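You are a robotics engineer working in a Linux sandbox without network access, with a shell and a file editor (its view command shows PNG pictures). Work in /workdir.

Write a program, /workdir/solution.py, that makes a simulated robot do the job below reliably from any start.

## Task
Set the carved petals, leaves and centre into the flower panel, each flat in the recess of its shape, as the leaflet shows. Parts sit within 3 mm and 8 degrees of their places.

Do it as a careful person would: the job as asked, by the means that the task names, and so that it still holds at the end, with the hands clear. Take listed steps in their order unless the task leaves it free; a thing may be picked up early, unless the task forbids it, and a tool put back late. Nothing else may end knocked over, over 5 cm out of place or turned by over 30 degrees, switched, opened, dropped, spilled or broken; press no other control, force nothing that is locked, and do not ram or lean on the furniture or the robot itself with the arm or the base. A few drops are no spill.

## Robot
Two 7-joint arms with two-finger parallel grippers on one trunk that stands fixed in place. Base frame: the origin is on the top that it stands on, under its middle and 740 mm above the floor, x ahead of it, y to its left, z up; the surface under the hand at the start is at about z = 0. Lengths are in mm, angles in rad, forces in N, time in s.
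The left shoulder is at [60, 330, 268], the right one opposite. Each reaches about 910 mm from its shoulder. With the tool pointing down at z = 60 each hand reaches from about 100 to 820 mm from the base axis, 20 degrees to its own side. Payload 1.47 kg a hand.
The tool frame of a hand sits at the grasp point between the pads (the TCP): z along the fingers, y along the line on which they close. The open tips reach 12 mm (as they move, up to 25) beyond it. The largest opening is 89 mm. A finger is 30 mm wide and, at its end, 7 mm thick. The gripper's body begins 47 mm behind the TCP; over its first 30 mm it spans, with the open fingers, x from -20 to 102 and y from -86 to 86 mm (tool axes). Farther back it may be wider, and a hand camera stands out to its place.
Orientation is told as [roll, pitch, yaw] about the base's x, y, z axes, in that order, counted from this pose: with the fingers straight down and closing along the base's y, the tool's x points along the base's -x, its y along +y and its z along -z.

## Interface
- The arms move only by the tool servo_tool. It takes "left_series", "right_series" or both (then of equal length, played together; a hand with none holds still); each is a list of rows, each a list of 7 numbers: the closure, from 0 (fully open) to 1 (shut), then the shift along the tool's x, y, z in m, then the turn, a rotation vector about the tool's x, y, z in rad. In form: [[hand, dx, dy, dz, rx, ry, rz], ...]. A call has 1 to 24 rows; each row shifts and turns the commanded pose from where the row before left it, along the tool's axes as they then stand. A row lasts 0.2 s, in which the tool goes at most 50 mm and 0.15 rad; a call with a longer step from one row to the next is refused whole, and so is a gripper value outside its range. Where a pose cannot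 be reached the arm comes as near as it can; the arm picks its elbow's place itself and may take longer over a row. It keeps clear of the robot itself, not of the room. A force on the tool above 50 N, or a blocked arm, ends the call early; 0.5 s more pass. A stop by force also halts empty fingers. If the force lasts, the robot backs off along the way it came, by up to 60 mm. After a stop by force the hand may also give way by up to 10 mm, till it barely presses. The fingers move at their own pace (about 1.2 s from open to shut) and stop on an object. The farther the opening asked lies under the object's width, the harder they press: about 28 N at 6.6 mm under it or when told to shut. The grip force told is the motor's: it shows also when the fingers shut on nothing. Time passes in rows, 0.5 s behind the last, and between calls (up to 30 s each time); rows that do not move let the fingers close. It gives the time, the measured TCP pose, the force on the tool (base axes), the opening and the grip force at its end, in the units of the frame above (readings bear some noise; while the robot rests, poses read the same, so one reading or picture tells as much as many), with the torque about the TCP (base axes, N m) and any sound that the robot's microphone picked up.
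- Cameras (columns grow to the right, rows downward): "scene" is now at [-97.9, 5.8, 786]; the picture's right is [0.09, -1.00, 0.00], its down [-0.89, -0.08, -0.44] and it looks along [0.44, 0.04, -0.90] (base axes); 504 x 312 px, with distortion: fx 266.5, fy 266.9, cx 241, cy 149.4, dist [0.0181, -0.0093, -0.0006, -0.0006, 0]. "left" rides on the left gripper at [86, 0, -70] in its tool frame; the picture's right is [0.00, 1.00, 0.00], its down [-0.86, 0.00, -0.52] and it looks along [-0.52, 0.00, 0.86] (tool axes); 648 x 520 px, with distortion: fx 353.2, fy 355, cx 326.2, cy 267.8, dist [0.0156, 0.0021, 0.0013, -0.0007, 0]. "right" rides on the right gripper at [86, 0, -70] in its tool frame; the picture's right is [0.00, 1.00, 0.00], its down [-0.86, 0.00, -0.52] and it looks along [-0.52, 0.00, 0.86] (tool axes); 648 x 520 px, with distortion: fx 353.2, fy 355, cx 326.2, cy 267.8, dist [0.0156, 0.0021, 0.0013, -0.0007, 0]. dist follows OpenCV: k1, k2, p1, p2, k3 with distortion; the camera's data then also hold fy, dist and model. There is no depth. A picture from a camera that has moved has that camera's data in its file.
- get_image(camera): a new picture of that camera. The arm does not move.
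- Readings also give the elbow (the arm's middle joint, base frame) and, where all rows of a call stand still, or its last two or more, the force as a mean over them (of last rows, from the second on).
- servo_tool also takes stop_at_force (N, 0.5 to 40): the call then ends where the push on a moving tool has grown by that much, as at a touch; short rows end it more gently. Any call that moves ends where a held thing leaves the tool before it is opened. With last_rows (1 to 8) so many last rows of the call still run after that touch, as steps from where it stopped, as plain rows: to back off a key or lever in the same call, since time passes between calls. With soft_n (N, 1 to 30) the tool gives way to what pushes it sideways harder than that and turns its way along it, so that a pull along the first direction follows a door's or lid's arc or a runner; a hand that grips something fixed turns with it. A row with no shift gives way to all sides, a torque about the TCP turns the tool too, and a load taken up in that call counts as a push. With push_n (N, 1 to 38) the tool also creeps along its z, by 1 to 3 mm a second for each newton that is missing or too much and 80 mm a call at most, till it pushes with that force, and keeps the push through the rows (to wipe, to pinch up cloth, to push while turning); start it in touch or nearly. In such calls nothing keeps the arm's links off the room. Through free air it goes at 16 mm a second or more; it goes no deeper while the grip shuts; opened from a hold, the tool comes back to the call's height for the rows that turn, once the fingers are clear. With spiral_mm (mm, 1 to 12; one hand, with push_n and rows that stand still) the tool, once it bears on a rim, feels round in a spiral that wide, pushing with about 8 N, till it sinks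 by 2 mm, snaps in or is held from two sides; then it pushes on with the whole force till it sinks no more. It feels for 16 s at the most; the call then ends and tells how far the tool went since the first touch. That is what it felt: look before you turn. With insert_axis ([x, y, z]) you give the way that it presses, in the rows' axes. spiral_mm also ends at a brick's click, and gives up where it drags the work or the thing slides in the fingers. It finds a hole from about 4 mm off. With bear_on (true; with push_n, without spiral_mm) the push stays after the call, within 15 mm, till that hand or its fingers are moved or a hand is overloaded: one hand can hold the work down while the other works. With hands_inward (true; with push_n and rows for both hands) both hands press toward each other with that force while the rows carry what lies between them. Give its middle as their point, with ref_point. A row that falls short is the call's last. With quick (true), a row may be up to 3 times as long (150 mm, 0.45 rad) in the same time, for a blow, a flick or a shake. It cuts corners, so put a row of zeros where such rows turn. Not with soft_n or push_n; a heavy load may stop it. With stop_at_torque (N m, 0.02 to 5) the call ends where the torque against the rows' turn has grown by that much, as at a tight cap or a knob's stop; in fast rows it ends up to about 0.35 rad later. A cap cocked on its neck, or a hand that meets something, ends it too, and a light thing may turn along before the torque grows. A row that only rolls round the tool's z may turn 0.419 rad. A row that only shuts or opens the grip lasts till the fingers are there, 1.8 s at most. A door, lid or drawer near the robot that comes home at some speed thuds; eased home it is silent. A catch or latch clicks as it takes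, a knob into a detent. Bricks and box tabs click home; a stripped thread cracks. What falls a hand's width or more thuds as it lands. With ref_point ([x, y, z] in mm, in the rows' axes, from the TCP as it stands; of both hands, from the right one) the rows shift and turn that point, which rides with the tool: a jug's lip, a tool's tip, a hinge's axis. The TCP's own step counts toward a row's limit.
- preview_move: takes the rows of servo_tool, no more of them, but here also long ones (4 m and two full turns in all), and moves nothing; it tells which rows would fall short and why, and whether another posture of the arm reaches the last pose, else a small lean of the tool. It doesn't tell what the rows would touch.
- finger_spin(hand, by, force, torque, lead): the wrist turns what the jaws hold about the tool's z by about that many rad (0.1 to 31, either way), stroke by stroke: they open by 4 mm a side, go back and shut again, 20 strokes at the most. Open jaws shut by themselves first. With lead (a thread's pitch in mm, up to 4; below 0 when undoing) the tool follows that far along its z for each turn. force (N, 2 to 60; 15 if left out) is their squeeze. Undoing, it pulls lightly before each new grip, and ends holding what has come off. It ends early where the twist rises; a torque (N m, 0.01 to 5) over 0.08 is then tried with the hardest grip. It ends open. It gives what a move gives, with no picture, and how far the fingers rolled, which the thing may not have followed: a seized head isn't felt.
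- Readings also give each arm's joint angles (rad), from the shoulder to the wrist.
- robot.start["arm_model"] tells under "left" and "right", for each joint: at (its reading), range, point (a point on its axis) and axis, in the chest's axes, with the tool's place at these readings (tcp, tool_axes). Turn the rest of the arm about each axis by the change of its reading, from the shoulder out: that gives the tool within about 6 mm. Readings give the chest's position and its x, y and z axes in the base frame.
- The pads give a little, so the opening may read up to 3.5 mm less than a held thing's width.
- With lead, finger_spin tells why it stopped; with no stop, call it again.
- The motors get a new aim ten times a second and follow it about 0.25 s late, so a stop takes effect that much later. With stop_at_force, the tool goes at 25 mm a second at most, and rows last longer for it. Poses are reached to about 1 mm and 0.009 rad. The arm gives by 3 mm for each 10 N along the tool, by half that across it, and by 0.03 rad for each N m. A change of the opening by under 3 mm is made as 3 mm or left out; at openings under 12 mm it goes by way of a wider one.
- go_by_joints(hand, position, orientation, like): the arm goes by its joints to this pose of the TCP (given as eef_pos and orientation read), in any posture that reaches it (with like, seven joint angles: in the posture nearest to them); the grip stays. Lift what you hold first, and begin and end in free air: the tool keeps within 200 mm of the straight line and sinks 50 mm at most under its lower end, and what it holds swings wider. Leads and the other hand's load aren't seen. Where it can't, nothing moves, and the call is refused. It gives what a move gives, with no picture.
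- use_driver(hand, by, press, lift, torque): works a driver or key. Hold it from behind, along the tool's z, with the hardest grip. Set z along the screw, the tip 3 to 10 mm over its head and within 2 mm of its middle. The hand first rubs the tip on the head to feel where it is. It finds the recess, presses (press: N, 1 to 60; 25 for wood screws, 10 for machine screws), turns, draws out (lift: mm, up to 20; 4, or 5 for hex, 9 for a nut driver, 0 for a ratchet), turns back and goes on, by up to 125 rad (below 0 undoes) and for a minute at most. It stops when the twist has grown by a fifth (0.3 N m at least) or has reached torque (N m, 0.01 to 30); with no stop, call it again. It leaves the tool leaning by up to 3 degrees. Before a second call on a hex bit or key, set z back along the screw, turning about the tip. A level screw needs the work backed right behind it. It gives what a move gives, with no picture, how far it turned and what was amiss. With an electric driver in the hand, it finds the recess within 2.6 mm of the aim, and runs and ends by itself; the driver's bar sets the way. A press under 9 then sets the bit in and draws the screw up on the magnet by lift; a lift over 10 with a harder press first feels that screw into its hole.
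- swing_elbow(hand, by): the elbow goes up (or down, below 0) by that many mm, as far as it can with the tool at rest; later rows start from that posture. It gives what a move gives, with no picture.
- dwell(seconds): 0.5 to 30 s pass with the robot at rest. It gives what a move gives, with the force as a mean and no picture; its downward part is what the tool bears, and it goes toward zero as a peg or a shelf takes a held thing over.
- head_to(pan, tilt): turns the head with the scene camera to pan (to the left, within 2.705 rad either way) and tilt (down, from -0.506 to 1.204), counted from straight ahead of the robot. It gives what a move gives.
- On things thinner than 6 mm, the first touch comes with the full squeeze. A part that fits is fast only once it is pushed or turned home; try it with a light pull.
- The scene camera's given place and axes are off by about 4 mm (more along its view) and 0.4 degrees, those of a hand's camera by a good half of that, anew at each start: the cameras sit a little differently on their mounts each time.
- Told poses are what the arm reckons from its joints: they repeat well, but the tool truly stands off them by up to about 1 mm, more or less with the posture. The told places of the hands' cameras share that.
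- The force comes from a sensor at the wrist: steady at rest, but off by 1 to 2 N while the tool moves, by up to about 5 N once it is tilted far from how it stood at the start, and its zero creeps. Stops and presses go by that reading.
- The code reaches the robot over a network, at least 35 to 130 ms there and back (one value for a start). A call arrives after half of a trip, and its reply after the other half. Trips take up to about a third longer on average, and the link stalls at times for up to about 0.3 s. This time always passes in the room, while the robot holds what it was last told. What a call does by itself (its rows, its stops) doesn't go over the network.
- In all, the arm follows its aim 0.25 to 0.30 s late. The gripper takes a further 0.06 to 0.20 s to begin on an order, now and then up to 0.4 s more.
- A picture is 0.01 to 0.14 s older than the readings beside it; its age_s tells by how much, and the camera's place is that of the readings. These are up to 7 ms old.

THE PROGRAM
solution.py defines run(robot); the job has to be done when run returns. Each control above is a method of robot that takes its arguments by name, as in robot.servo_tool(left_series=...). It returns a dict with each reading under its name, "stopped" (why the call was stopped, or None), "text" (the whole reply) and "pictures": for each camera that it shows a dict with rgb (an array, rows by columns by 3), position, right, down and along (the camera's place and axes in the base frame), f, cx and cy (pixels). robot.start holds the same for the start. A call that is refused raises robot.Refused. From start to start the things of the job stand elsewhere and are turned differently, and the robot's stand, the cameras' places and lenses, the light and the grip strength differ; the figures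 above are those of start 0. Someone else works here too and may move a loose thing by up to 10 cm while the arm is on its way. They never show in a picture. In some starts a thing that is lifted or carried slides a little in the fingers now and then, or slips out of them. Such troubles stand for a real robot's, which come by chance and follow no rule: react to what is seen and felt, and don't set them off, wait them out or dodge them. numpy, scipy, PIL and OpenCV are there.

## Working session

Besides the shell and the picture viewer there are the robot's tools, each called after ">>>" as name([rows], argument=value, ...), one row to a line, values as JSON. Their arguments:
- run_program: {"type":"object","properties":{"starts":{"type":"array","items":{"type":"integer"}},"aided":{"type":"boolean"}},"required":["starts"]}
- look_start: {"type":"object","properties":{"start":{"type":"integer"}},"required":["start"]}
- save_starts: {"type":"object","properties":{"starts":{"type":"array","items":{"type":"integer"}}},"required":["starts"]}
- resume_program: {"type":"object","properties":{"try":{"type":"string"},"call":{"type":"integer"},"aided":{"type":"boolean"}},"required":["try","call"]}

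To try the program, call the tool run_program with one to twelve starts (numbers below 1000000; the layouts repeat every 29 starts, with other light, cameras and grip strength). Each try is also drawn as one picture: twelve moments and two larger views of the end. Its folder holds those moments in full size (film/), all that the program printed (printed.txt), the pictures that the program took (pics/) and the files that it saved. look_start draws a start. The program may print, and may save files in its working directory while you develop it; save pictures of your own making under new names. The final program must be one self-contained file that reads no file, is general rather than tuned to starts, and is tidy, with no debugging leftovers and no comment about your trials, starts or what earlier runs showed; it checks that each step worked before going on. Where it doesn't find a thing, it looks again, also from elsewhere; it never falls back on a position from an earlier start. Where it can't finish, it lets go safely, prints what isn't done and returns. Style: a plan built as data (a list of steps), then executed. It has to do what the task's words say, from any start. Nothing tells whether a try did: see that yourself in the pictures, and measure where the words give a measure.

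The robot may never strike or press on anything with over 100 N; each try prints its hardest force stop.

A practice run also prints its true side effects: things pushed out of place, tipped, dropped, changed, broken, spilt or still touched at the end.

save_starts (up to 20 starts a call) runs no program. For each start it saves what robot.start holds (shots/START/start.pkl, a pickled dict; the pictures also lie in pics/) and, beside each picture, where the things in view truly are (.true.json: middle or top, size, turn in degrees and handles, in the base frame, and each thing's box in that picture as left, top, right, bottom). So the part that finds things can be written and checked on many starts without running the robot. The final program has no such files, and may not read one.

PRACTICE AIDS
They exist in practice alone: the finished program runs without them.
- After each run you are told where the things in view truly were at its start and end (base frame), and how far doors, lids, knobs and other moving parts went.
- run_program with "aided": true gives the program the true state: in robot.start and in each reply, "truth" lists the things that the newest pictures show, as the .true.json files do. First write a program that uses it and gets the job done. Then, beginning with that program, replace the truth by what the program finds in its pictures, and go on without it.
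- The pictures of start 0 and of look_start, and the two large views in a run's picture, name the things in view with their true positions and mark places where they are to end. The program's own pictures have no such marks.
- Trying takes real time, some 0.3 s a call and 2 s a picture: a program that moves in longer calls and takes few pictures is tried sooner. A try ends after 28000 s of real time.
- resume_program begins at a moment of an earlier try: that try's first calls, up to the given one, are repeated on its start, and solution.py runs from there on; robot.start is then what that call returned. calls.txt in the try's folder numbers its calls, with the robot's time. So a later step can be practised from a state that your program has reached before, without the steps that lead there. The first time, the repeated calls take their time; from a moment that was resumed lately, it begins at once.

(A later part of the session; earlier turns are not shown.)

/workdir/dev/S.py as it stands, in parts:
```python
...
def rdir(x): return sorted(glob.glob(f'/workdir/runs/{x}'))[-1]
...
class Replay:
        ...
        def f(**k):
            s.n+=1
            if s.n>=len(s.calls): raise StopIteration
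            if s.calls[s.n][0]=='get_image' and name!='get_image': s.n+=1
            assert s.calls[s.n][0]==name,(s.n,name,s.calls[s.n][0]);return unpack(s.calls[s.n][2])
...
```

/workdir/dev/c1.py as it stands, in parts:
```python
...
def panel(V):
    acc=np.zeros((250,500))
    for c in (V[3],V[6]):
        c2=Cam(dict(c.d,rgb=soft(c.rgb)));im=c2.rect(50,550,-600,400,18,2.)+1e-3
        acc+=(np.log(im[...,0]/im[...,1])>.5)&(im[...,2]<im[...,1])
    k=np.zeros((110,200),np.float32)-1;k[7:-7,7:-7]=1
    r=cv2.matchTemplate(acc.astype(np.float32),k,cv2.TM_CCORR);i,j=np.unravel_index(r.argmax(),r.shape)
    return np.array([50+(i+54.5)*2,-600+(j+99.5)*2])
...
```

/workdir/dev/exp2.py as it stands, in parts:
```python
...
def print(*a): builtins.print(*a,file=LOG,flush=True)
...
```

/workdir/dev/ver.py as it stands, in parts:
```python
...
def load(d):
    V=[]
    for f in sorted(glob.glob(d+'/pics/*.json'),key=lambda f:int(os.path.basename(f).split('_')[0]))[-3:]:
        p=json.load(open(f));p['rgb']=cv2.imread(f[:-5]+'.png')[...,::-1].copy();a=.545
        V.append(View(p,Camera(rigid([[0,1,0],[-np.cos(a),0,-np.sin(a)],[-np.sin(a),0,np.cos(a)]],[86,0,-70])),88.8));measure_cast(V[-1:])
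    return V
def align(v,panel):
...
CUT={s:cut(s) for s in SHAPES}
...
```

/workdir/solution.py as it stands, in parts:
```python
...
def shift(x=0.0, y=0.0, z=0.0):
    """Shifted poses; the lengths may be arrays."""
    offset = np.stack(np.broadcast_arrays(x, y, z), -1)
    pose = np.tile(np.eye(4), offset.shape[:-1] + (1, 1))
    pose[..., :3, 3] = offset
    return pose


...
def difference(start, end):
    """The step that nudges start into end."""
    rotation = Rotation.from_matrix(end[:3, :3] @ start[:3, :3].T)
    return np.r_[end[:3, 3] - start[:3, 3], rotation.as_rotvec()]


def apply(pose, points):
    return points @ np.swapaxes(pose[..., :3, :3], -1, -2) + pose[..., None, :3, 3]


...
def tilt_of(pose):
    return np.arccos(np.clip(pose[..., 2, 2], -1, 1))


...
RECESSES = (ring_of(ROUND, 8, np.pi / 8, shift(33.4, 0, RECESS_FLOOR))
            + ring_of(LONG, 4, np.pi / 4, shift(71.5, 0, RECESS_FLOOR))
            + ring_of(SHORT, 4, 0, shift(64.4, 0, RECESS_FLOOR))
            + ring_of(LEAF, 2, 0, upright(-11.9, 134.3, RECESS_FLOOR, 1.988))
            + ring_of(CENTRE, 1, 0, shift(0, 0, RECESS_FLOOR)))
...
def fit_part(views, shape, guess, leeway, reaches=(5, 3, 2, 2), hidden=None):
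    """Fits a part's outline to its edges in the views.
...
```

>>> run_program(starts=[63225,216310,327744,342661,382118,421952,436298,509132,511909,530972,540353,699184])

```text
start 63225: the program ran to its end; ended at 805 s after 518 calls; force stops 0; side effects: none; picture: runs/037_start63225/film.png
truly, at the start (base frame, mm): round petal middle [140.0, -187.0, 10.0], turned -132.0 degrees; round petal middle [654.0, -391.0, 10.0], turned 149.0 degrees; round petal middle [367.0, -402.0, 10.0], turned 85.0 degrees; round petal middle [440.0, -250.0, 10.0], turned -177.0 degrees; round petal middle [247.0, -287.0, 10.0], turned 1.0 degrees; round petal middle [213.0, -407.0, 10.0], turned -158.0 degrees; round petal middle [220.0, -331.0, 10.0], turned -44.0 degrees; round petal middle [496.0, -280.0, 10.0], turned -103.0 degrees; long petal middle [228.0, 335.0, 8.0], turned -39.0 degrees; long petal middle [507.0, 226.0, 8.0], turned 24.0 degrees; long petal middle [325.0, 254.0, 8.0], turned -136.0 degrees; long petal middle [78.0, 129.0, 8.0], turned -15.0 degrees; short petal middle [486.0, 109.0, 8.0], turned 54.0 degrees; short petal middle [246.0, 205.0, 8.0], turned 93.0 degrees; short petal middle [414.0, 200.0, 8.0], turned -138.0 degrees; short petal middle [590.0, 223.0, 8.0], turned 113.0 degrees
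truly, at the end (base frame, mm): round petal middle [355.0, -37.0, 22.0], turned 27.0 degrees; round petal middle [337.0, -81.0, 22.0], turned -65.0 degrees; round petal middle [293.0, -63.0, 22.0], turned -159.0 degrees; round petal middle [293.0, -37.0, 22.0], turned 158.0 degrees; round petal middle [311.0, -19.0, 22.0], turned 113.0 degrees; round petal middle [355.0, -63.0, 22.0], turned -23.0 degrees; round petal middle [337.0, -19.0, 22.0], turned 68.0 degrees; round petal middle [311.0, -80.0, 22.0], turned -112.0 degrees; long petal middle [374.0, 0.0, 20.0], turned 45.0 degrees; long petal middle [374.0, -101.0, 20.0], turned -44.0 degrees; long petal middle [274.0, 0.0, 20.0], turned 135.0 degrees; long petal middle [273.0, -100.0, 20.0], turned -134.0 degrees; short petal middle [324.0, -114.0, 20.0], turned -90.0 degrees; short petal middle [260.0, -50.0, 20.0], turned -180.0 degrees; short petal middle [324.0, 14.0, 20.0], turned 90.0 degrees; short petal middle [389.0, -50.0, 20.0], turned 0.0 degrees

start 216310: the program ran to its end; ended at 826 s after 515 calls; force stops 0; side effects: none; picture: runs/037_start216310/film.png
truly, at the start (base frame, mm): round petal middle [355.0, -439.0, 10.0], turned -3.0 degrees; round petal middle [297.0, -310.0, 10.0], turned 141.0 degrees; round petal middle [170.0, 16.0, 10.0], turned -39.0 degrees; round petal middle [156.0, -210.0, 10.0], turned -81.0 degrees; round petal middle [369.0, -365.0, 10.0], turned 151.0 degrees; round petal middle [193.0, -304.0, 10.0], turned 179.0 degrees; round petal middle [467.0, -429.0, 10.0], turned 104.0 degrees; round petal middle [485.0, -306.0, 10.0], turned 120.0 degrees; long petal middle [311.0, 223.0, 8.0], turned 172.0 degrees; long petal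 middle [411.0, 360.0, 8.0], turned -46.0 degrees; long petal middle [474.0, 88.0, 8.0], turned 15.0 degrees; long petal middle [388.0, 237.0, 8.0], turned -119.0 degrees; short petal middle [464.0, 196.0, 8.0], turned -38.0 degrees; short petal middle [154.0, 206.0, 8.0], turned 6.0 degrees; short petal middle [524.0, 343.0, 8.0], turned 31.0 degrees; short petal middle [548.0, 268.0, 8.0], turned 139.0 degrees
truly, at the end (base frame, mm): round petal middle [337.0, -19.0, 22.0], turned 68.0 degrees; round petal middle [311.0, -19.0, 22.0], turned 111.0 degrees; round petal middle [337.0, -80.0, 22.0], turned -67.0 degrees; round petal middle [355.0, -37.0, 22.0], turned 23.0 degrees; round petal middle [293.0, -62.0, 22.0], turned -162.0 degrees; round petal middle [354.0, -63.0, 22.0], turned -22.0 degrees; round petal middle [311.0, -80.0, 22.0], turned -113.0 degrees; round petal middle [293.0, -37.0, 22.0], turned 158.0 degrees; long petal middle [274.0, 0.0, 20.0], turned 135.0 degrees; long petal middle [375.0, -101.0, 20.0], turned -45.0 degrees; long petal middle [274.0, -100.0, 20.0], turned -134.0 degrees; long petal middle [375.0, 0.0, 20.0], turned 46.0 degrees; short petal middle [260.0, -50.0, 20.0], turned -179.0 degrees; short petal middle [388.0, -50.0, 20.0], turned 1.0 degrees; short petal middle [324.0, -114.0, 20.0], turned -90.0 degrees; short petal middle [324.0, 14.0, 20.0], turned 90.0 degrees

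start 327744: the program ran to its end; ended at 883 s after 558 calls; force stops 0; side effects: none; picture: runs/037_start327744/film.png
truly, at the start (base frame, mm): round petal middle [397.0, -442.0, 10.0], turned 26.0 degrees; round petal middle [347.0, -437.0, 10.0], turned 67.0 degrees; round petal middle [238.0, -377.0, 10.0], turned 22.0 degrees; round petal middle [498.0, -69.0, 10.0], turned 58.0 degrees; round petal middle [333.0, -374.0, 10.0], turned 132.0 degrees; round petal middle [534.0, -406.0, 10.0], turned 137.0 degrees; round petal middle [455.0, -429.0, 10.0], turned -15.0 degrees; round petal middle [182.0, -443.0, 10.0], turned -108.0 degrees; long petal middle [154.0, 100.0, 8.0], turned 169.0 degrees; long petal middle [438.0, 205.0, 8.0], turned -107.0 degrees; long petal middle [206.0, -69.0, 8.0], turned -132.0 degrees; long petal middle [133.0, 201.0, 8.0], turned 56.0 degrees; short petal middle [336.0, 318.0, 8.0], turned -10.0 degrees; short petal middle [172.0, 16.0, 8.0], turned 76.0 degrees; short petal middle [290.0, 133.0, 8.0], turned -1.0 degrees; short petal middle [439.0, 95.0, 8.0], turned 61.0 degrees
truly, at the end (base frame, mm): round petal middle [293.0, -137.0, 22.0], turned 156.0 degrees; round petal middle [311.0, -119.0, 22.0], turned 110.0 degrees; round petal middle [337.0, -181.0, 22.0], turned -68.0 degrees; round petal middle [354.0, -163.0, 22.0], turned -23.0 degrees; round petal middle [337.0, -119.0, 22.0], turned 62.0 degrees; round petal middle [293.0, -163.0, 22.0], turned -160.0 degrees; round petal middle [355.0, -137.0, 22.0], turned 21.0 degrees; round petal middle [311.0, -180.0, 22.0], turned -110.0 degrees; long petal middle [273.0, -100.0, 20.0], turned 135.0 degrees; long petal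 middle [374.0, -200.0, 20.0], turned -45.0 degrees; long petal middle [273.0, -200.0, 20.0], turned -135.0 degrees; long petal middle [374.0, -99.0, 20.0], turned 45.0 degrees; short petal middle [324.0, -213.0, 20.0], turned -88.0 degrees; short petal middle [324.0, -86.0, 20.0], turned 90.0 degrees; short petal middle [260.0, -150.0, 20.0], turned 180.0 degrees; short petal middle [389.0, -150.0, 20.0], turned 1.0 degrees
Looking for the long petal again: the fingers do not hold the long petal as they should.

start 342661: the program ran to its end; ended at 836 s after 520 calls; force stops 0; side effects: none; picture: runs/037_start342661/film.png
truly, at the start (base frame, mm): round petal middle [297.0, -308.0, 10.0], turned -74.0 degrees; round petal middle [521.0, -364.0, 10.0], turned 133.0 degrees; round petal middle [294.0, -404.0, 10.0], turned 61.0 degrees; round petal middle [236.0, -360.0, 10.0], turned -38.0 degrees; round petal middle [194.0, -238.0, 10.0], turned -56.0 degrees; round petal middle [479.0, -433.0, 10.0], turned -121.0 degrees; round petal middle [117.0, -213.0, 10.0], turned 79.0 degrees; round petal middle [453.0, -348.0, 10.0], turned -12.0 degrees; long petal middle [123.0, 176.0, 8.0], turned -67.0 degrees; long petal middle [238.0, 168.0, 8.0], turned -130.0 degrees; long petal middle [350.0, 399.0, 8.0], turned -149.0 degrees; long petal middle [355.0, 245.0, 8.0], turned -119.0 degrees; short petal middle [459.0, 261.0, 8.0], turned 0.0 degrees; short petal middle [441.0, 66.0, 8.0], turned -22.0 degrees; short petal middle [671.0, 263.0, 8.0], turned 6.0 degrees; short petal middle [550.0, 253.0, 8.0], turned 70.0 degrees
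truly, at the end (base frame, mm): round petal middle [311.0, -19.0, 22.0], turned 111.0 degrees; round petal middle [294.0, -63.0, 22.0], turned -153.0 degrees; round petal middle [293.0, -37.0, 22.0], turned 156.0 degrees; round petal middle [337.0, -19.0, 22.0], turned 69.0 degrees; round petal middle [355.0, -37.0, 22.0], turned 24.0 degrees; round petal middle [311.0, -81.0, 22.0], turned -110.0 degrees; round petal middle [355.0, -63.0, 22.0], turned -20.0 degrees; round petal middle [337.0, -81.0, 22.0], turned -67.0 degrees; long petal middle [374.0, -100.0, 20.0], turned -45.0 degrees; long petal middle [274.0, -100.0, 20.0], turned -135.0 degrees; long petal middle [375.0, 0.0, 20.0], turned 45.0 degrees; long petal middle [274.0, 0.0, 20.0], turned 135.0 degrees; short petal middle [324.0, -114.0, 20.0], turned -90.0 degrees; short petal middle [260.0, -50.0, 20.0], turned -179.0 degrees; short petal middle [324.0, 14.0, 20.0], turned 91.0 degrees; short petal middle [388.0, -50.0, 20.0], turned 0.0 degrees

start 382118: the program ran to its end; ended at 825 s after 514 calls; force stops 0; side effects: none; picture: runs/037_start382118/film.png
truly, at the start (base frame, mm): round petal middle [343.0, -271.0, 10.0], turned 9.0 degrees; round petal middle [500.0, -167.0, 10.0], turned -117.0 degrees; round petal middle [211.0, 51.0, 10.0], turned -76.0 degrees; round petal middle [354.0, -344.0, 10.0], turned 97.0 degrees; round petal middle [510.0, -336.0, 10.0], turned -58.0 degrees; round petal middle [415.0, -367.0, 10.0], turned 106.0 degrees; round petal middle [267.0, -319.0, 10.0], turned 142.0 degrees; round petal middle [551.0, -256.0, 10.0], turned 115.0 degrees; long petal middle [188.0, 234.0, 8.0], turned 85.0 degrees; long petal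 middle [362.0, 271.0, 8.0], turned -31.0 degrees; long petal middle [542.0, 359.0, 8.0], turned 137.0 degrees; long petal middle [355.0, 357.0, 8.0], turned -101.0 degrees; short petal middle [500.0, 271.0, 8.0], turned 111.0 degrees; short petal middle [437.0, 199.0, 8.0], turned -126.0 degrees; short petal middle [268.0, 250.0, 8.0], turned 141.0 degrees; short petal middle [386.0, 468.0, 8.0], turned -87.0 degrees
truly, at the end (base frame, mm): round petal middle [311.0, 31.0, 22.0], turned 111.0 degrees; round petal middle [354.0, 13.0, 22.0], turned 22.0 degrees; round petal middle [337.0, 31.0, 22.0], turned 69.0 degrees; round petal middle [293.0, 13.0, 22.0], turned 157.0 degrees; round petal middle [311.0, -30.0, 22.0], turned -112.0 degrees; round petal middle [293.0, -13.0, 22.0], turned -158.0 degrees; round petal middle [337.0, -30.0, 22.0], turned -66.0 degrees; round petal middle [354.0, -13.0, 22.0], turned -21.0 degrees; long petal middle [374.0, -50.0, 20.0], turned -45.0 degrees; long petal middle [274.0, -50.0, 20.0], turned -134.0 degrees; long petal middle [274.0, 50.0, 20.0], turned 135.0 degrees; long petal middle [375.0, 50.0, 20.0], turned 45.0 degrees; short petal middle [388.0, 0.0, 20.0], turned 0.0 degrees; short petal middle [324.0, -64.0, 20.0], turned -89.0 degrees; short petal middle [324.0, 65.0, 20.0], turned 90.0 degrees; short petal middle [260.0, 0.0, 20.0], turned -180.0 degrees

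start 421952: the program ran to its end; ended at 1101 s after 675 calls; force stops 0; side effects: none; picture: runs/037_start421952/film.png
truly, at the start (base frame, mm): round petal middle [197.0, -88.0, 10.0], turned 12.0 degrees; round petal middle [465.0, -227.0, 10.0], turned -172.0 degrees; round petal middle [333.0, -400.0, 10.0], turned -82.0 degrees; round petal middle [458.0, -274.0, 10.0], turned 158.0 degrees; round petal middle [510.0, -317.0, 10.0], turned 82.0 degrees; round petal middle [206.0, -245.0, 10.0], turned 13.0 degrees; round petal middle [316.0, -270.0, 10.0], turned -157.0 degrees; round petal middle [385.0, -402.0, 10.0], turned -128.0 degrees; long petal middle [444.0, 254.0, 8.0], turned -95.0 degrees; long petal middle [119.0, 64.0, 8.0], turned -107.0 degrees; long petal middle [512.0, 253.0, 8.0], turned -78.0 degrees; long petal middle [371.0, 385.0, 8.0], turned 107.0 degrees; short petal middle [359.0, 278.0, 8.0], turned -130.0 degrees; short petal middle [106.0, 216.0, 8.0], turned -88.0 degrees; short petal middle [245.0, 215.0, 8.0], turned -4.0 degrees; short petal middle [447.0, 175.0, 8.0], turned -46.0 degrees
truly, at the end (base frame, mm): round petal middle [355.0, -37.0, 22.0], turned 26.0 degrees; round petal middle [293.0, -37.0, 22.0], turned 159.0 degrees; round petal middle [337.0, -19.0, 22.0], turned 69.0 degrees; round petal middle [311.0, -20.0, 22.0], turned 113.0 degrees; round petal middle [293.0, -63.0, 22.0], turned -162.0 degrees; round petal middle [355.0, -63.0, 22.0], turned -21.0 degrees; round petal middle [337.0, -81.0, 22.0], turned -62.0 degrees; round petal middle [311.0, -81.0, 22.0], turned -109.0 degrees; long petal middle [374.0, -100.0, 20.0], turned -45.0 degrees; long petal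 middle [374.0, 0.0, 20.0], turned 46.0 degrees; long petal middle [274.0, -100.0, 20.0], turned -134.0 degrees; long petal middle [274.0, 1.0, 20.0], turned 136.0 degrees; short petal middle [324.0, 14.0, 20.0], turned 91.0 degrees; short petal middle [388.0, -50.0, 20.0], turned 1.0 degrees; short petal middle [324.0, -114.0, 20.0], turned -90.0 degrees; short petal middle [260.0, -50.0, 20.0], turned -179.0 degrees
Setting the round petal aside to take it anew.
Looking for the round petal again: a part slipped out of the right hand.
Looking for the short petal again: a part slipped out of the right hand.

start 436298: the program ran to its end; ended at 986 s after 616 calls; force stops 0; side effects: none; picture: runs/037_start436298/film.png
truly, at the start (base frame, mm): round petal middle [321.0, -416.0, 10.0], turned 89.0 degrees; round petal middle [527.0, -367.0, 10.0], turned 98.0 degrees; round petal middle [151.0, -203.0, 10.0], turned 58.0 degrees; round petal middle [418.0, -426.0, 10.0], turned 176.0 degrees; round petal middle [457.0, -254.0, 10.0], turned 124.0 degrees; round petal middle [187.0, -343.0, 10.0], turned -141.0 degrees; round petal middle [362.0, -302.0, 10.0], turned 29.0 degrees; long petal middle [332.0, 298.0, 8.0], turned -140.0 degrees; long petal middle [583.0, 213.0, 8.0], turned -1.0 degrees; long petal middle [573.0, 385.0, 8.0], turned -1.0 degrees; long petal middle [460.0, 341.0, 8.0], turned 97.0 degrees; short petal middle [263.0, 309.0, 8.0], turned -88.0 degrees; short petal middle [211.0, 104.0, 8.0], turned 90.0 degrees; short petal middle [326.0, 441.0, 8.0], turned 15.0 degrees; short petal middle [459.0, 148.0, 8.0], turned -92.0 degrees; carved leaf middle [331.0, 200.0, 8.0], turned -58.0 degrees
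truly, at the end (base frame, mm): round petal middle [294.0, -37.0, 22.0], turned 157.0 degrees; round petal middle [311.0, -19.0, 22.0], turned 111.0 degrees; round petal middle [355.0, -63.0, 22.0], turned -23.0 degrees; round petal middle [337.0, -81.0, 22.0], turned -66.0 degrees; round petal middle [311.0, -81.0, 22.0], turned -113.0 degrees; round petal middle [336.0, -19.0, 22.0], turned 67.0 degrees; round petal middle [355.0, -37.0, 22.0], turned 24.0 degrees; round petal middle [293.0, -63.0, 22.0], turned -156.0 degrees; long petal middle [274.0, 0.0, 20.0], turned 135.0 degrees; long petal middle [374.0, 0.0, 20.0], turned 44.0 degrees; long petal middle [374.0, -101.0, 20.0], turned -45.0 degrees; long petal middle [274.0, -100.0, 20.0], turned -134.0 degrees; short petal middle [260.0, -50.0, 20.0], turned -179.0 degrees; short petal middle [324.0, 15.0, 20.0], turned 90.0 degrees; short petal middle [324.0, -114.0, 20.0], turned -90.0 degrees; short petal middle [388.0, -50.0, 20.0], turned 0.0 degrees
Looking for the short petal again: a part slipped out of the left hand.

start 509132: the program ran to its end; ended at 1023 s after 614 calls; force stops 0; side effects: none; picture: runs/037_start509132/film.png
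truly, at the start (base frame, mm): round petal middle [302.0, -365.0, 10.0], turned -175.0 degrees; round petal middle [209.0, -235.0, 10.0], turned -109.0 degrees; round petal middle [549.0, -361.0, 10.0], turned -43.0 degrees; round petal middle [479.0, -348.0, 10.0], turned -33.0 degrees; round petal middle [305.0, -316.0, 10.0], turned -53.0 degrees; round petal middle [424.0, -286.0, 10.0], turned -110.0 degrees; round petal middle [238.0, -356.0, 10.0], turned 16.0 degrees; long petal middle [457.0, 125.0, 8.0], turned 172.0 degrees; long petal middle [387.0, 224.0, 8.0], turned -171.0 degrees; long petal middle [424.0, 318.0, 8.0], turned 62.0 degrees; long petal middle [579.0, 339.0, 8.0], turned 43.0 degrees; short petal middle [231.0, 270.0, 8.0], turned 116.0 degrees; short petal middle [138.0, 157.0, 8.0], turned 142.0 degrees; short petal middle [231.0, 363.0, 8.0], turned 105.0 degrees; short petal middle [567.0, 216.0, 8.0], turned -9.0 degrees; carved leaf middle [468.0, -38.0, 8.0], turned 136.0 degrees
truly, at the end (base frame, mm): round petal middle [293.0, -37.0, 22.0], turned 154.0 degrees; round petal middle [337.0, -81.0, 22.0], turned -62.0 degrees; round petal middle [293.0, -63.0, 22.0], turned -158.0 degrees; round petal middle [336.0, -19.0, 22.0], turned 68.0 degrees; round petal middle [311.0, -19.0, 22.0], turned 113.0 degrees; round petal middle [354.0, -37.0, 22.0], turned 22.0 degrees; round petal middle [311.0, -81.0, 22.0], turned -116.0 degrees; round petal middle [355.0, -63.0, 22.0], turned -21.0 degrees; long petal middle [274.0, 0.0, 20.0], turned 135.0 degrees; long petal middle [274.0, -100.0, 20.0], turned -135.0 degrees; long petal middle [374.0, 0.0, 20.0], turned 45.0 degrees; long petal middle [374.0, -100.0, 20.0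], turned -44.0 degrees; short petal middle [324.0, 14.0, 20.0], turned 91.0 degrees; short petal middle [388.0, -50.0, 20.0], turned 0.0 degrees; short petal middle [260.0, -50.0, 20.0], turned -178.0 degrees; short petal middle [324.0, -114.0, 20.0], turned -90.0 degrees
Looking for the round petal again: a pose was out of the right hand's reach.
Looking for the long petal again: a part slipped out of the right hand.

start 511909: the program ran to its end; ended at 825 s after 527 calls; force stops 0; side effects: none; picture: runs/037_start511909/film.png
truly, at the start (base frame, mm): round petal middle [565.0, -480.0, 10.0], turned -22.0 degrees; round petal middle [422.0, -475.0, 10.0], turned -121.0 degrees; round petal middle [289.0, -395.0, 10.0], turned 112.0 degrees; round petal middle [458.0, -205.0, 10.0], turned -178.0 degrees; round petal middle [481.0, -469.0, 10.0], turned -41.0 degrees; round petal middle [169.0, -301.0, 10.0], turned -64.0 degrees; round petal middle [369.0, -425.0, 10.0], turned -49.0 degrees; long petal middle [419.0, 345.0, 8.0], turned -90.0 degrees; long petal middle [142.0, 112.0, 8.0], turned -169.0 degrees; long petal middle [249.0, 144.0, 8.0], turned 66.0 degrees; long petal middle [138.0, 192.0, 8.0], turned -13.0 degrees; short petal middle [463.0, -9.0, 8.0], turned -75.0 degrees; short petal middle [351.0, 184.0, 8.0], turned -15.0 degrees; short petal middle [373.0, 247.0, 8.0], turned -142.0 degrees; short petal middle [236.0, 311.0, 8.0], turned 156.0 degrees; carved leaf middle [544.0, 191.0, 8.0], turned 57.0 degrees
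truly, at the end (base frame, mm): round petal middle [311.0, -119.0, 22.0], turned 111.0 degrees; round petal middle [293.0, -137.0, 22.0], turned 157.0 degrees; round petal middle [293.0, -162.0, 22.0], turned -157.0 degrees; round petal middle [312.0, -181.0, 22.0], turned -113.0 degrees; round petal middle [355.0, -137.0, 22.0], turned 22.0 degrees; round petal middle [355.0, -162.0, 22.0], turned -23.0 degrees; round petal middle [336.0, -181.0, 22.0], turned -69.0 degrees; round petal middle [337.0, -119.0, 22.0], turned 68.0 degrees; long petal middle [274.0, -100.0, 20.0], turned 135.0 degrees; long petal middle [273.0, -200.0, 20.0], turned -134.0 degrees; long petal middle [374.0, -99.0, 20.0], turned 45.0 degrees; long petal middle [374.0, -200.0, 20.0], turned -45.0 degrees; short petal middle [324.0, -214.0, 20.0], turned -90.0 degrees; short petal middle [388.0, -150.0, 20.0], turned 0.0 degrees; short petal middle [260.0, -150.0, 20.0], turned -179.0 degrees; short petal middle [324.0, -86.0, 20.0], turned 90.0 degrees

start 530972: the program ran to its end; ended at 1047 s after 643 calls; force stops 0; side effects: none; picture: runs/037_start530972/film.png
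truly, at the start (base frame, mm): round petal middle [427.0, -298.0, 10.0], turned -142.0 degrees; round petal middle [261.0, -436.0, 10.0], turned 40.0 degrees; round petal middle [66.0, -440.0, 10.0], turned 137.0 degrees; round petal middle [433.0, -134.0, 10.0], turned -118.0 degrees; round petal middle [335.0, -540.0, 10.0], turned 164.0 degrees; round petal middle [309.0, -490.0, 10.0], turned -162.0 degrees; round petal middle [163.0, -583.0, 10.0], turned -101.0 degrees; round petal middle [414.0, -533.0, 10.0], turned 94.0 degrees; long petal middle [106.0, 168.0, 8.0], turned -103.0 degrees; long petal middle [531.0, 192.0, 8.0], turned -64.0 degrees; long petal middle [31.0, -127.0, 8.0], turned 137.0 degrees; long petal middle [448.0, 127.0, 8.0], turned -27.0 degrees; short petal middle [180.0, 257.0, 8.0], turned 104.0 degrees; short petal middle [91.0, 52.0, 8.0], turned 133.0 degrees; carved leaf middle [404.0, -60.0, 8.0], turned -121.0 degrees; carved leaf middle [408.0, -418.0, 8.0], turned -127.0 degrees
truly, at the end (base frame, mm): round petal middle [243.0, -213.0, 22.0], turned -159.0 degrees; round petal middle [261.0, -169.0, 22.0], turned 110.0 degrees; round petal middle [261.0, -231.0, 22.0], turned -110.0 degrees; round petal middle [243.0, -187.0, 22.0], turned 155.0 degrees; round petal middle [287.0, -231.0, 22.0], turned -68.0 degrees; round petal middle [304.0, -213.0, 22.0], turned -22.0 degrees; round petal middle [305.0, -187.0, 22.0], turned 22.0 degrees; round petal middle [287.0, -170.0, 22.0], turned 66.0 degrees; long petal middle [324.0, -251.0, 20.0], turned -44.0 degrees; long petal middle [324.0, -150.0, 20.0], turned 45.0 degrees; long petal middle [224.0, -251.0, 20.0], turned -135.0 degrees; short petal middle [274.0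, -264.0, 20.0], turned -90.0 degrees; short petal middle [338.0, -200.0, 20.0], turned 0.0 degrees; short petal middle [210.0, -200.0, 20.0], turned 179.0 degrees; carved leaf middle [286.0, -333.0, 20.0], turned -66.0 degrees; flower centre middle [274.0, -200.0, 28.0], turned -74.0 degrees

start 540353: the program ran to its end; ended at 1068 s after 644 calls; force stops 0; side effects: none; picture: runs/037_start540353/film.png
truly, at the start (base frame, mm): round petal middle [362.0, -320.0, 10.0], turned 83.0 degrees; round petal middle [105.0, -104.0, 10.0], turned 126.0 degrees; round petal middle [165.0, -88.0, 10.0], turned -1.0 degrees; round petal middle [421.0, -280.0, 10.0], turned -80.0 degrees; round petal middle [168.0, -284.0, 10.0], turned -8.0 degrees; round petal middle [427.0, -429.0, 10.0], turned 131.0 degrees; round petal middle [151.0, -217.0, 10.0], turned -11.0 degrees; round petal middle [529.0, -348.0, 10.0], turned 45.0 degrees; long petal middle [105.0, 155.0, 8.0], turned 1.0 degrees; long petal middle [406.0, 77.0, 8.0], turned 179.0 degrees; long petal middle [131.0, 60.0, 8.0], turned 146.0 degrees; long petal middle [447.0, 363.0, 8.0], turned -112.0 degrees; short petal middle [46.0, 212.0, 8.0], turned -82.0 degrees; short petal middle [423.0, 263.0, 8.0], turned 176.0 degrees; short petal middle [296.0, 229.0, 8.0], turned 175.0 degrees; short petal middle [241.0, 397.0, 8.0], turned -143.0 degrees
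truly, at the end (base frame, mm): round petal middle [243.0, -63.0, 22.0], turned -160.0 degrees; round petal middle [261.0, -19.0, 22.0], turned 109.0 degrees; round petal middle [304.0, -37.0, 22.0], turned 23.0 degrees; round petal middle [287.0, -81.0, 22.0], turned -67.0 degrees; round petal middle [305.0, -63.0, 22.0], turned -23.0 degrees; round petal middle [261.0, -80.0, 22.0], turned -113.0 degrees; round petal middle [286.0, -20.0, 22.0], turned 68.0 degrees; round petal middle [243.0, -37.0, 22.0], turned 161.0 degrees; long petal middle [224.0, -101.0, 20.0], turned -135.0 degrees; long petal middle [324.0, -100.0, 20.0], turned -44.0 degrees; long petal middle [324.0, 0.0, 20.0], turned 45.0 degrees; long petal middle [224.0, 0.0, 20.0], turned 136.0 degrees; short petal middle [274.0, -114.0, 20.0], turned -90.0 degrees; short petal middle [210.0, -50.0, 20.0], turned -179.0 degrees; short petal middle [274.0, 14.0, 20.0], turned 90.0 degrees; short petal middle [338.0, -50.0, 20.0], turned 1.0 degrees
Setting the round petal aside to take it anew.
Looking for the short petal again: the fingers do not hold the short petal as they should.
Looking for the leaf again: a part slipped out of the right hand.

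start 699184: the program ran to its end; ended at 855 s after 525 calls; force stops 0; side effects: none; picture: runs/037_start699184/film.png
truly, at the start (base frame, mm): round petal middle [323.0, -456.0, 10.0], turned -35.0 degrees; round petal middle [325.0, -367.0, 10.0], turned -117.0 degrees; round petal middle [508.0, -483.0, 10.0], turned -116.0 degrees; round petal middle [385.0, -514.0, 10.0], turned -70.0 degrees; round petal middle [201.0, -114.0, 10.0], turned -95.0 degrees; round petal middle [170.0, -405.0, 10.0], turned 77.0 degrees; round petal middle [222.0, -456.0, 10.0], turned -169.0 degrees; round petal middle [478.0, -293.0, 10.0], turned -99.0 degrees; long petal middle [308.0, 91.0, 8.0], turned -57.0 degrees; long petal middle [474.0, 46.0, 8.0], turned 24.0 degrees; short petal middle [446.0, 304.0, 8.0], turned 84.0 degrees; short petal middle [400.0, 120.0, 8.0], turned -59.0 degrees; short petal middle [464.0, 205.0, 8.0], turned -94.0 degrees; short petal middle [563.0, 135.0, 8.0], turned 19.0 degrees; carved leaf middle [287.0, 186.0, 8.0], turned 63.0 degrees; carved leaf middle [432.0, -388.0, 8.0], turned 98.0 degrees
truly, at the end (base frame, mm): round petal middle [354.0, -137.0, 22.0], turned 21.0 degrees; round petal middle [337.0, -119.0, 22.0], turned 69.0 degrees; round petal middle [293.0, -137.0, 22.0], turned 160.0 degrees; round petal middle [294.0, -162.0, 22.0], turned -158.0 degrees; round petal middle [312.0, -119.0, 22.0], turned 110.0 degrees; round petal middle [337.0, -181.0, 22.0], turned -66.0 degrees; round petal middle [311.0, -181.0, 22.0], turned -109.0 degrees; round petal middle [355.0, -163.0, 22.0], turned -22.0 degrees; long petal middle [274.0, -100.0, 20.0], turned 135.0 degrees; long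 petal middle [374.0, -200.0, 20.0], turned -44.0 degrees; long petal middle [274.0, -200.0, 20.0], turned -135.0 degrees; long petal middle [374.0, -100.0, 20.0], turned 46.0 degrees; short petal middle [324.0, -86.0, 20.0], turned 90.0 degrees; short petal middle [324.0, -214.0, 20.0], turned -90.0 degrees; short petal middle [388.0, -150.0, 20.0], turned 0.0 degrees; short petal middle [260.0, -150.0, 20.0], turned -180.0 degrees
```

```bash
cd /workdir/dev; export OMP_NUM_THREADS=1 OPENBLAS_NUM_THREADS=1; cmp /workdir/solution.py final_v5.py && cmp /workdir/solution.py ../runs/037_start63225/solution.py && echo "solution.py is the tried file"
python ver.py 037 324,-50 324,-50 324,-150 324,-50 324,0 324,-50 324,-50 324,-50 324,-150 274,-200 274,-50 324,-150; cp /tmp/a.png /tmp/a037.png
cat > t8.py <<'E'
import sys;sys.argv=['x','none']
exec(open('ver.py').read().split('ims=[]\nfor d,c')[0])
V=load(rdir('037_start530972'));panel=shift(274,-200)
for v in V: align(v,panel)
for r in RECESSES[8:16]:
    seat=panel@r.pose;f=fit_part(V,CUT[r.shape],seat,np.array([5,5,5,.2,.2,.3]));m=(apply(f.pose,r.shape.middle)-apply(seat,r.shape.middle))[0]
    print(r.shape.name,seat[:2,3].round(),'xy %.1f z %+.1f yaw %.1f tilt %.0f'%(np.hypot(*m[:2]),m[2],np.degrees(difference(seat,f.pose)[5]),np.degrees(tilt_of(f.pose))))
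E
python t8.py; cat ../runs/037_*/printed.txt | sed -E 's/(round|long|short) petal|leaf|centre/PART/g; s/left|right/X/' | sort | uniq -c; grep -l slipped ../runs/037_*/printed.txt | wc -l; grep -n "open(\|pickle\|truth\|print(" /workdir/solution.py; tail -18 /workdir/solution.py
```

```text
solution.py is the tried file
63225 leaf 0.2 +0.2 y0 t2 | leaf 0.8 -0.3 y1 t0 | cent 0.6 +0.4 y0 t2 | long 0.2 -0.0 y0 t1
216310 leaf 0.2 +0.1 y1 t3 | leaf 1.2 +0.0 y0 t0 | cent 0.6 +0.3 y0 t4 | long 0.1 +0.1 y1 t1
327744 leaf 0.9 -0.1 y0 t2 | leaf 0.8 +0.1 y0 t1 | cent 0.6 +0.3 y0 t3 | long 0.2 -0.1 y0 t1
342661 leaf 0.7 -0.1 y1 t2 | leaf 0.9 +0.1 y0 t1 | cent 0.3 +0.5 y0 t4 | long 0.2 -0.0 y0 t1
382118 leaf 0.5 -0.1 y0 t1 | leaf 0.7 +0.2 y1 t0 | cent 0.6 +0.5 y0 t2 | long 0.2 +0.1 y0 t1
421952 leaf 0.7 -0.2 y0 t3 | leaf 0.7 -0.0 y0 t3 | cent 0.5 +0.2 y0 t3 | long 0.6 -0.0 y0 t1
436298 leaf 1.2 +0.2 y1 t1 | leaf 0.7 -0.1 y0 t1 | cent 0.9 +0.3 y0 t1 | long 0.0 -0.2 y1 t1
509132 leaf 0.2 -0.2 y1 t3 | leaf 0.4 +0.1 y1 t1 | cent 0.7 +0.4 y0 t3 | long 0.3 -0.0 y0 t1
511909 leaf 1.1 +0.0 y1 t1 | leaf 0.8 +0.0 y0 t1 | cent 0.7 +0.2 y0 t3 | long 0.2 -0.0 y0 t1
530972 leaf 0.9 -0.3 y0 t3 | leaf 0.7 -0.3 y0 t2 | cent 0.5 +0.4 y0 t2 | long 0.1 +0.0 y0 t2
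540353 leaf 0.3 -0.0 y0 t1 | leaf 0.9 +0.0 y0 t0 | cent 0.4 +0.5 y0 t2 | long 0.1 +0.2 y0 t3
699184 leaf 0.5 -0.2 y0 t1 | leaf 1.8 +0.0 y1 t1 | cent 0.7 -0.1 y0 t4 | long 0.3 +0.0 y1 t2
long petal [ 325. -149.] xy 0.1 z +0.0 yaw -0.0 tilt 2
long petal [ 223. -149.] xy 0.2 z +0.0 yaw -0.1 tilt 2
long petal [ 223. -251.] xy 0.1 z +0.1 yaw 0.4 tilt 1
long petal [ 325. -251.] xy 0.2 z -0.1 yaw 0.7 tilt 1
short petal [ 338. -200.] xy 0.2 z +0.0 yaw 0.4 tilt 2
short petal [ 274. -136.] xy 0.3 z +0.0 yaw 0.9 tilt 1
short petal [ 210. -200.] xy 0.1 z -0.1 yaw -1.0 tilt 1
short petal [ 274. -264.] xy 0.2 z -0.1 yaw -0.7 tilt 2
      5 Looking for the PART again: a part slipped out of the X hand.
      1 Looking for the PART again: a pose was out of the X hand's reach.
      2 Looking for the PART again: the fingers do not hold the PART as they should.
      2 Setting the PART aside to take it anew.
4
1755:        print(f"Setting the {move.part.shape.name} aside to take it anew.")
1883:                print(f"Looking for the {shape.name} again: {trouble}.")
1912:        print(f"Not done: {trouble}. Still to be set: {listing or 'nothing'}.")
                if arm.holding:
                    self.let_go(arm, arm.opening + WIDE)
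                self.park(arm)


# The parts are set in the leaflet's order, which is that of RECESSES.
PLAN = ([(Job.raise_hands,), (Job.survey,)]
        + [(Job.set_part, recess.shape) for recess in RECESSES]
        + [(Job.review,), (Job.clear_hands,)])


def run(robot):
    job = Job(robot)
    try:
        for step, *arguments in PLAN:
            step(job, *arguments)
    except (Trouble, robot.Refused) as trouble:
        job.give_up(trouble)
```

View /tmp/a037.png

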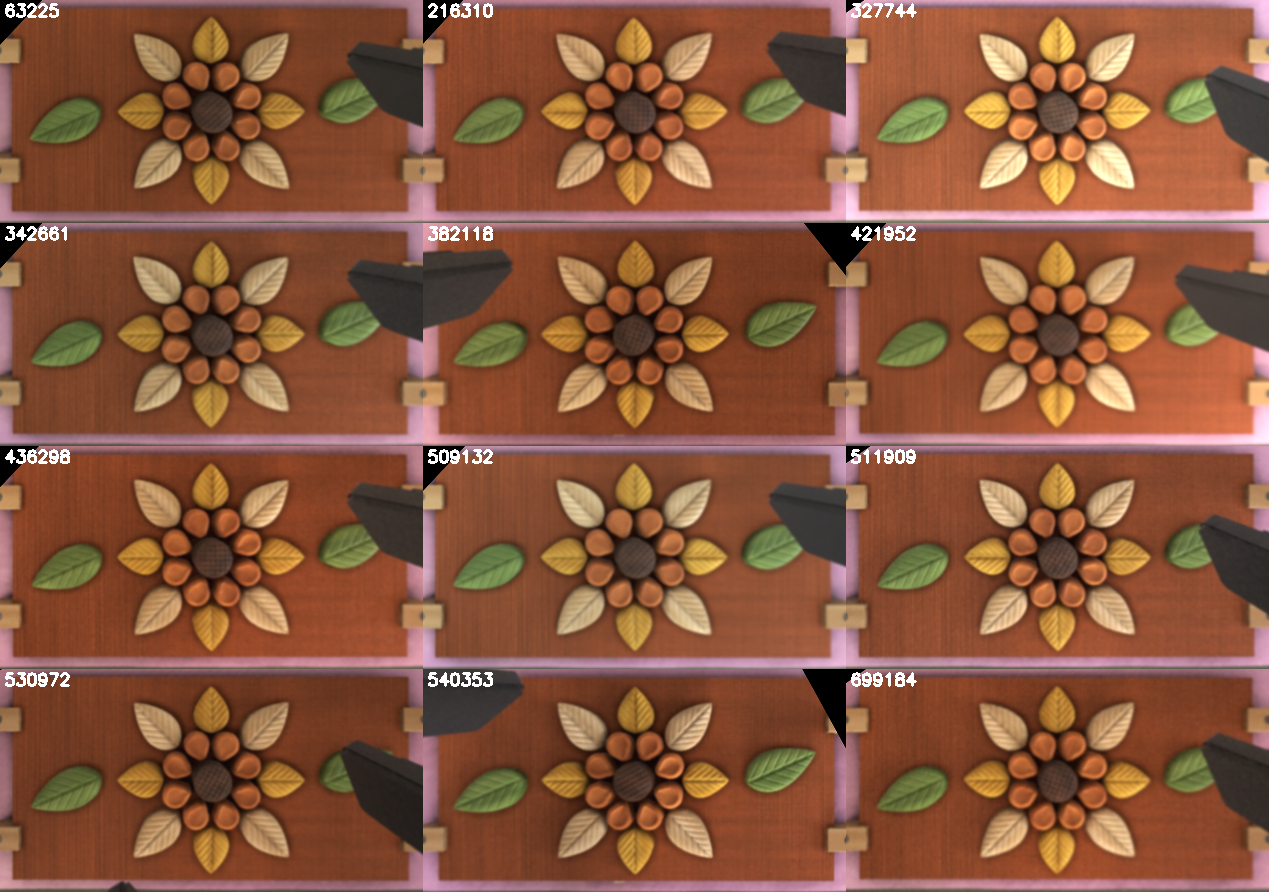

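```bash
cd /workdir && cmp solution.py dev/final_v5.py && echo "identical to tried build" && python -c "import ast;ast.parse(open('solution.py').read());print('parses')" && wc -l solution.py && grep -nE "open\(|pickle|np\.load|imread|imwrite|truth|\.save\(" solution.py; grep -n "^import\|^from\|^PLAN\|^def run" solution.py
```

```text
identical to tried build
parses
1932 solution.py
6:from collections import Counter, namedtuple
7:from contextlib import suppress
8:from dataclasses import dataclass
9:from functools import cached_property
10:from itertools import chain, islice, product
12:import cv2
13:import numpy as np
14:from scipy import ndimage
15:from scipy.spatial.transform import Rotation
1921:PLAN = ([(Job.raise_hands,), (Job.survey,)]
1926:def run(robot):
```

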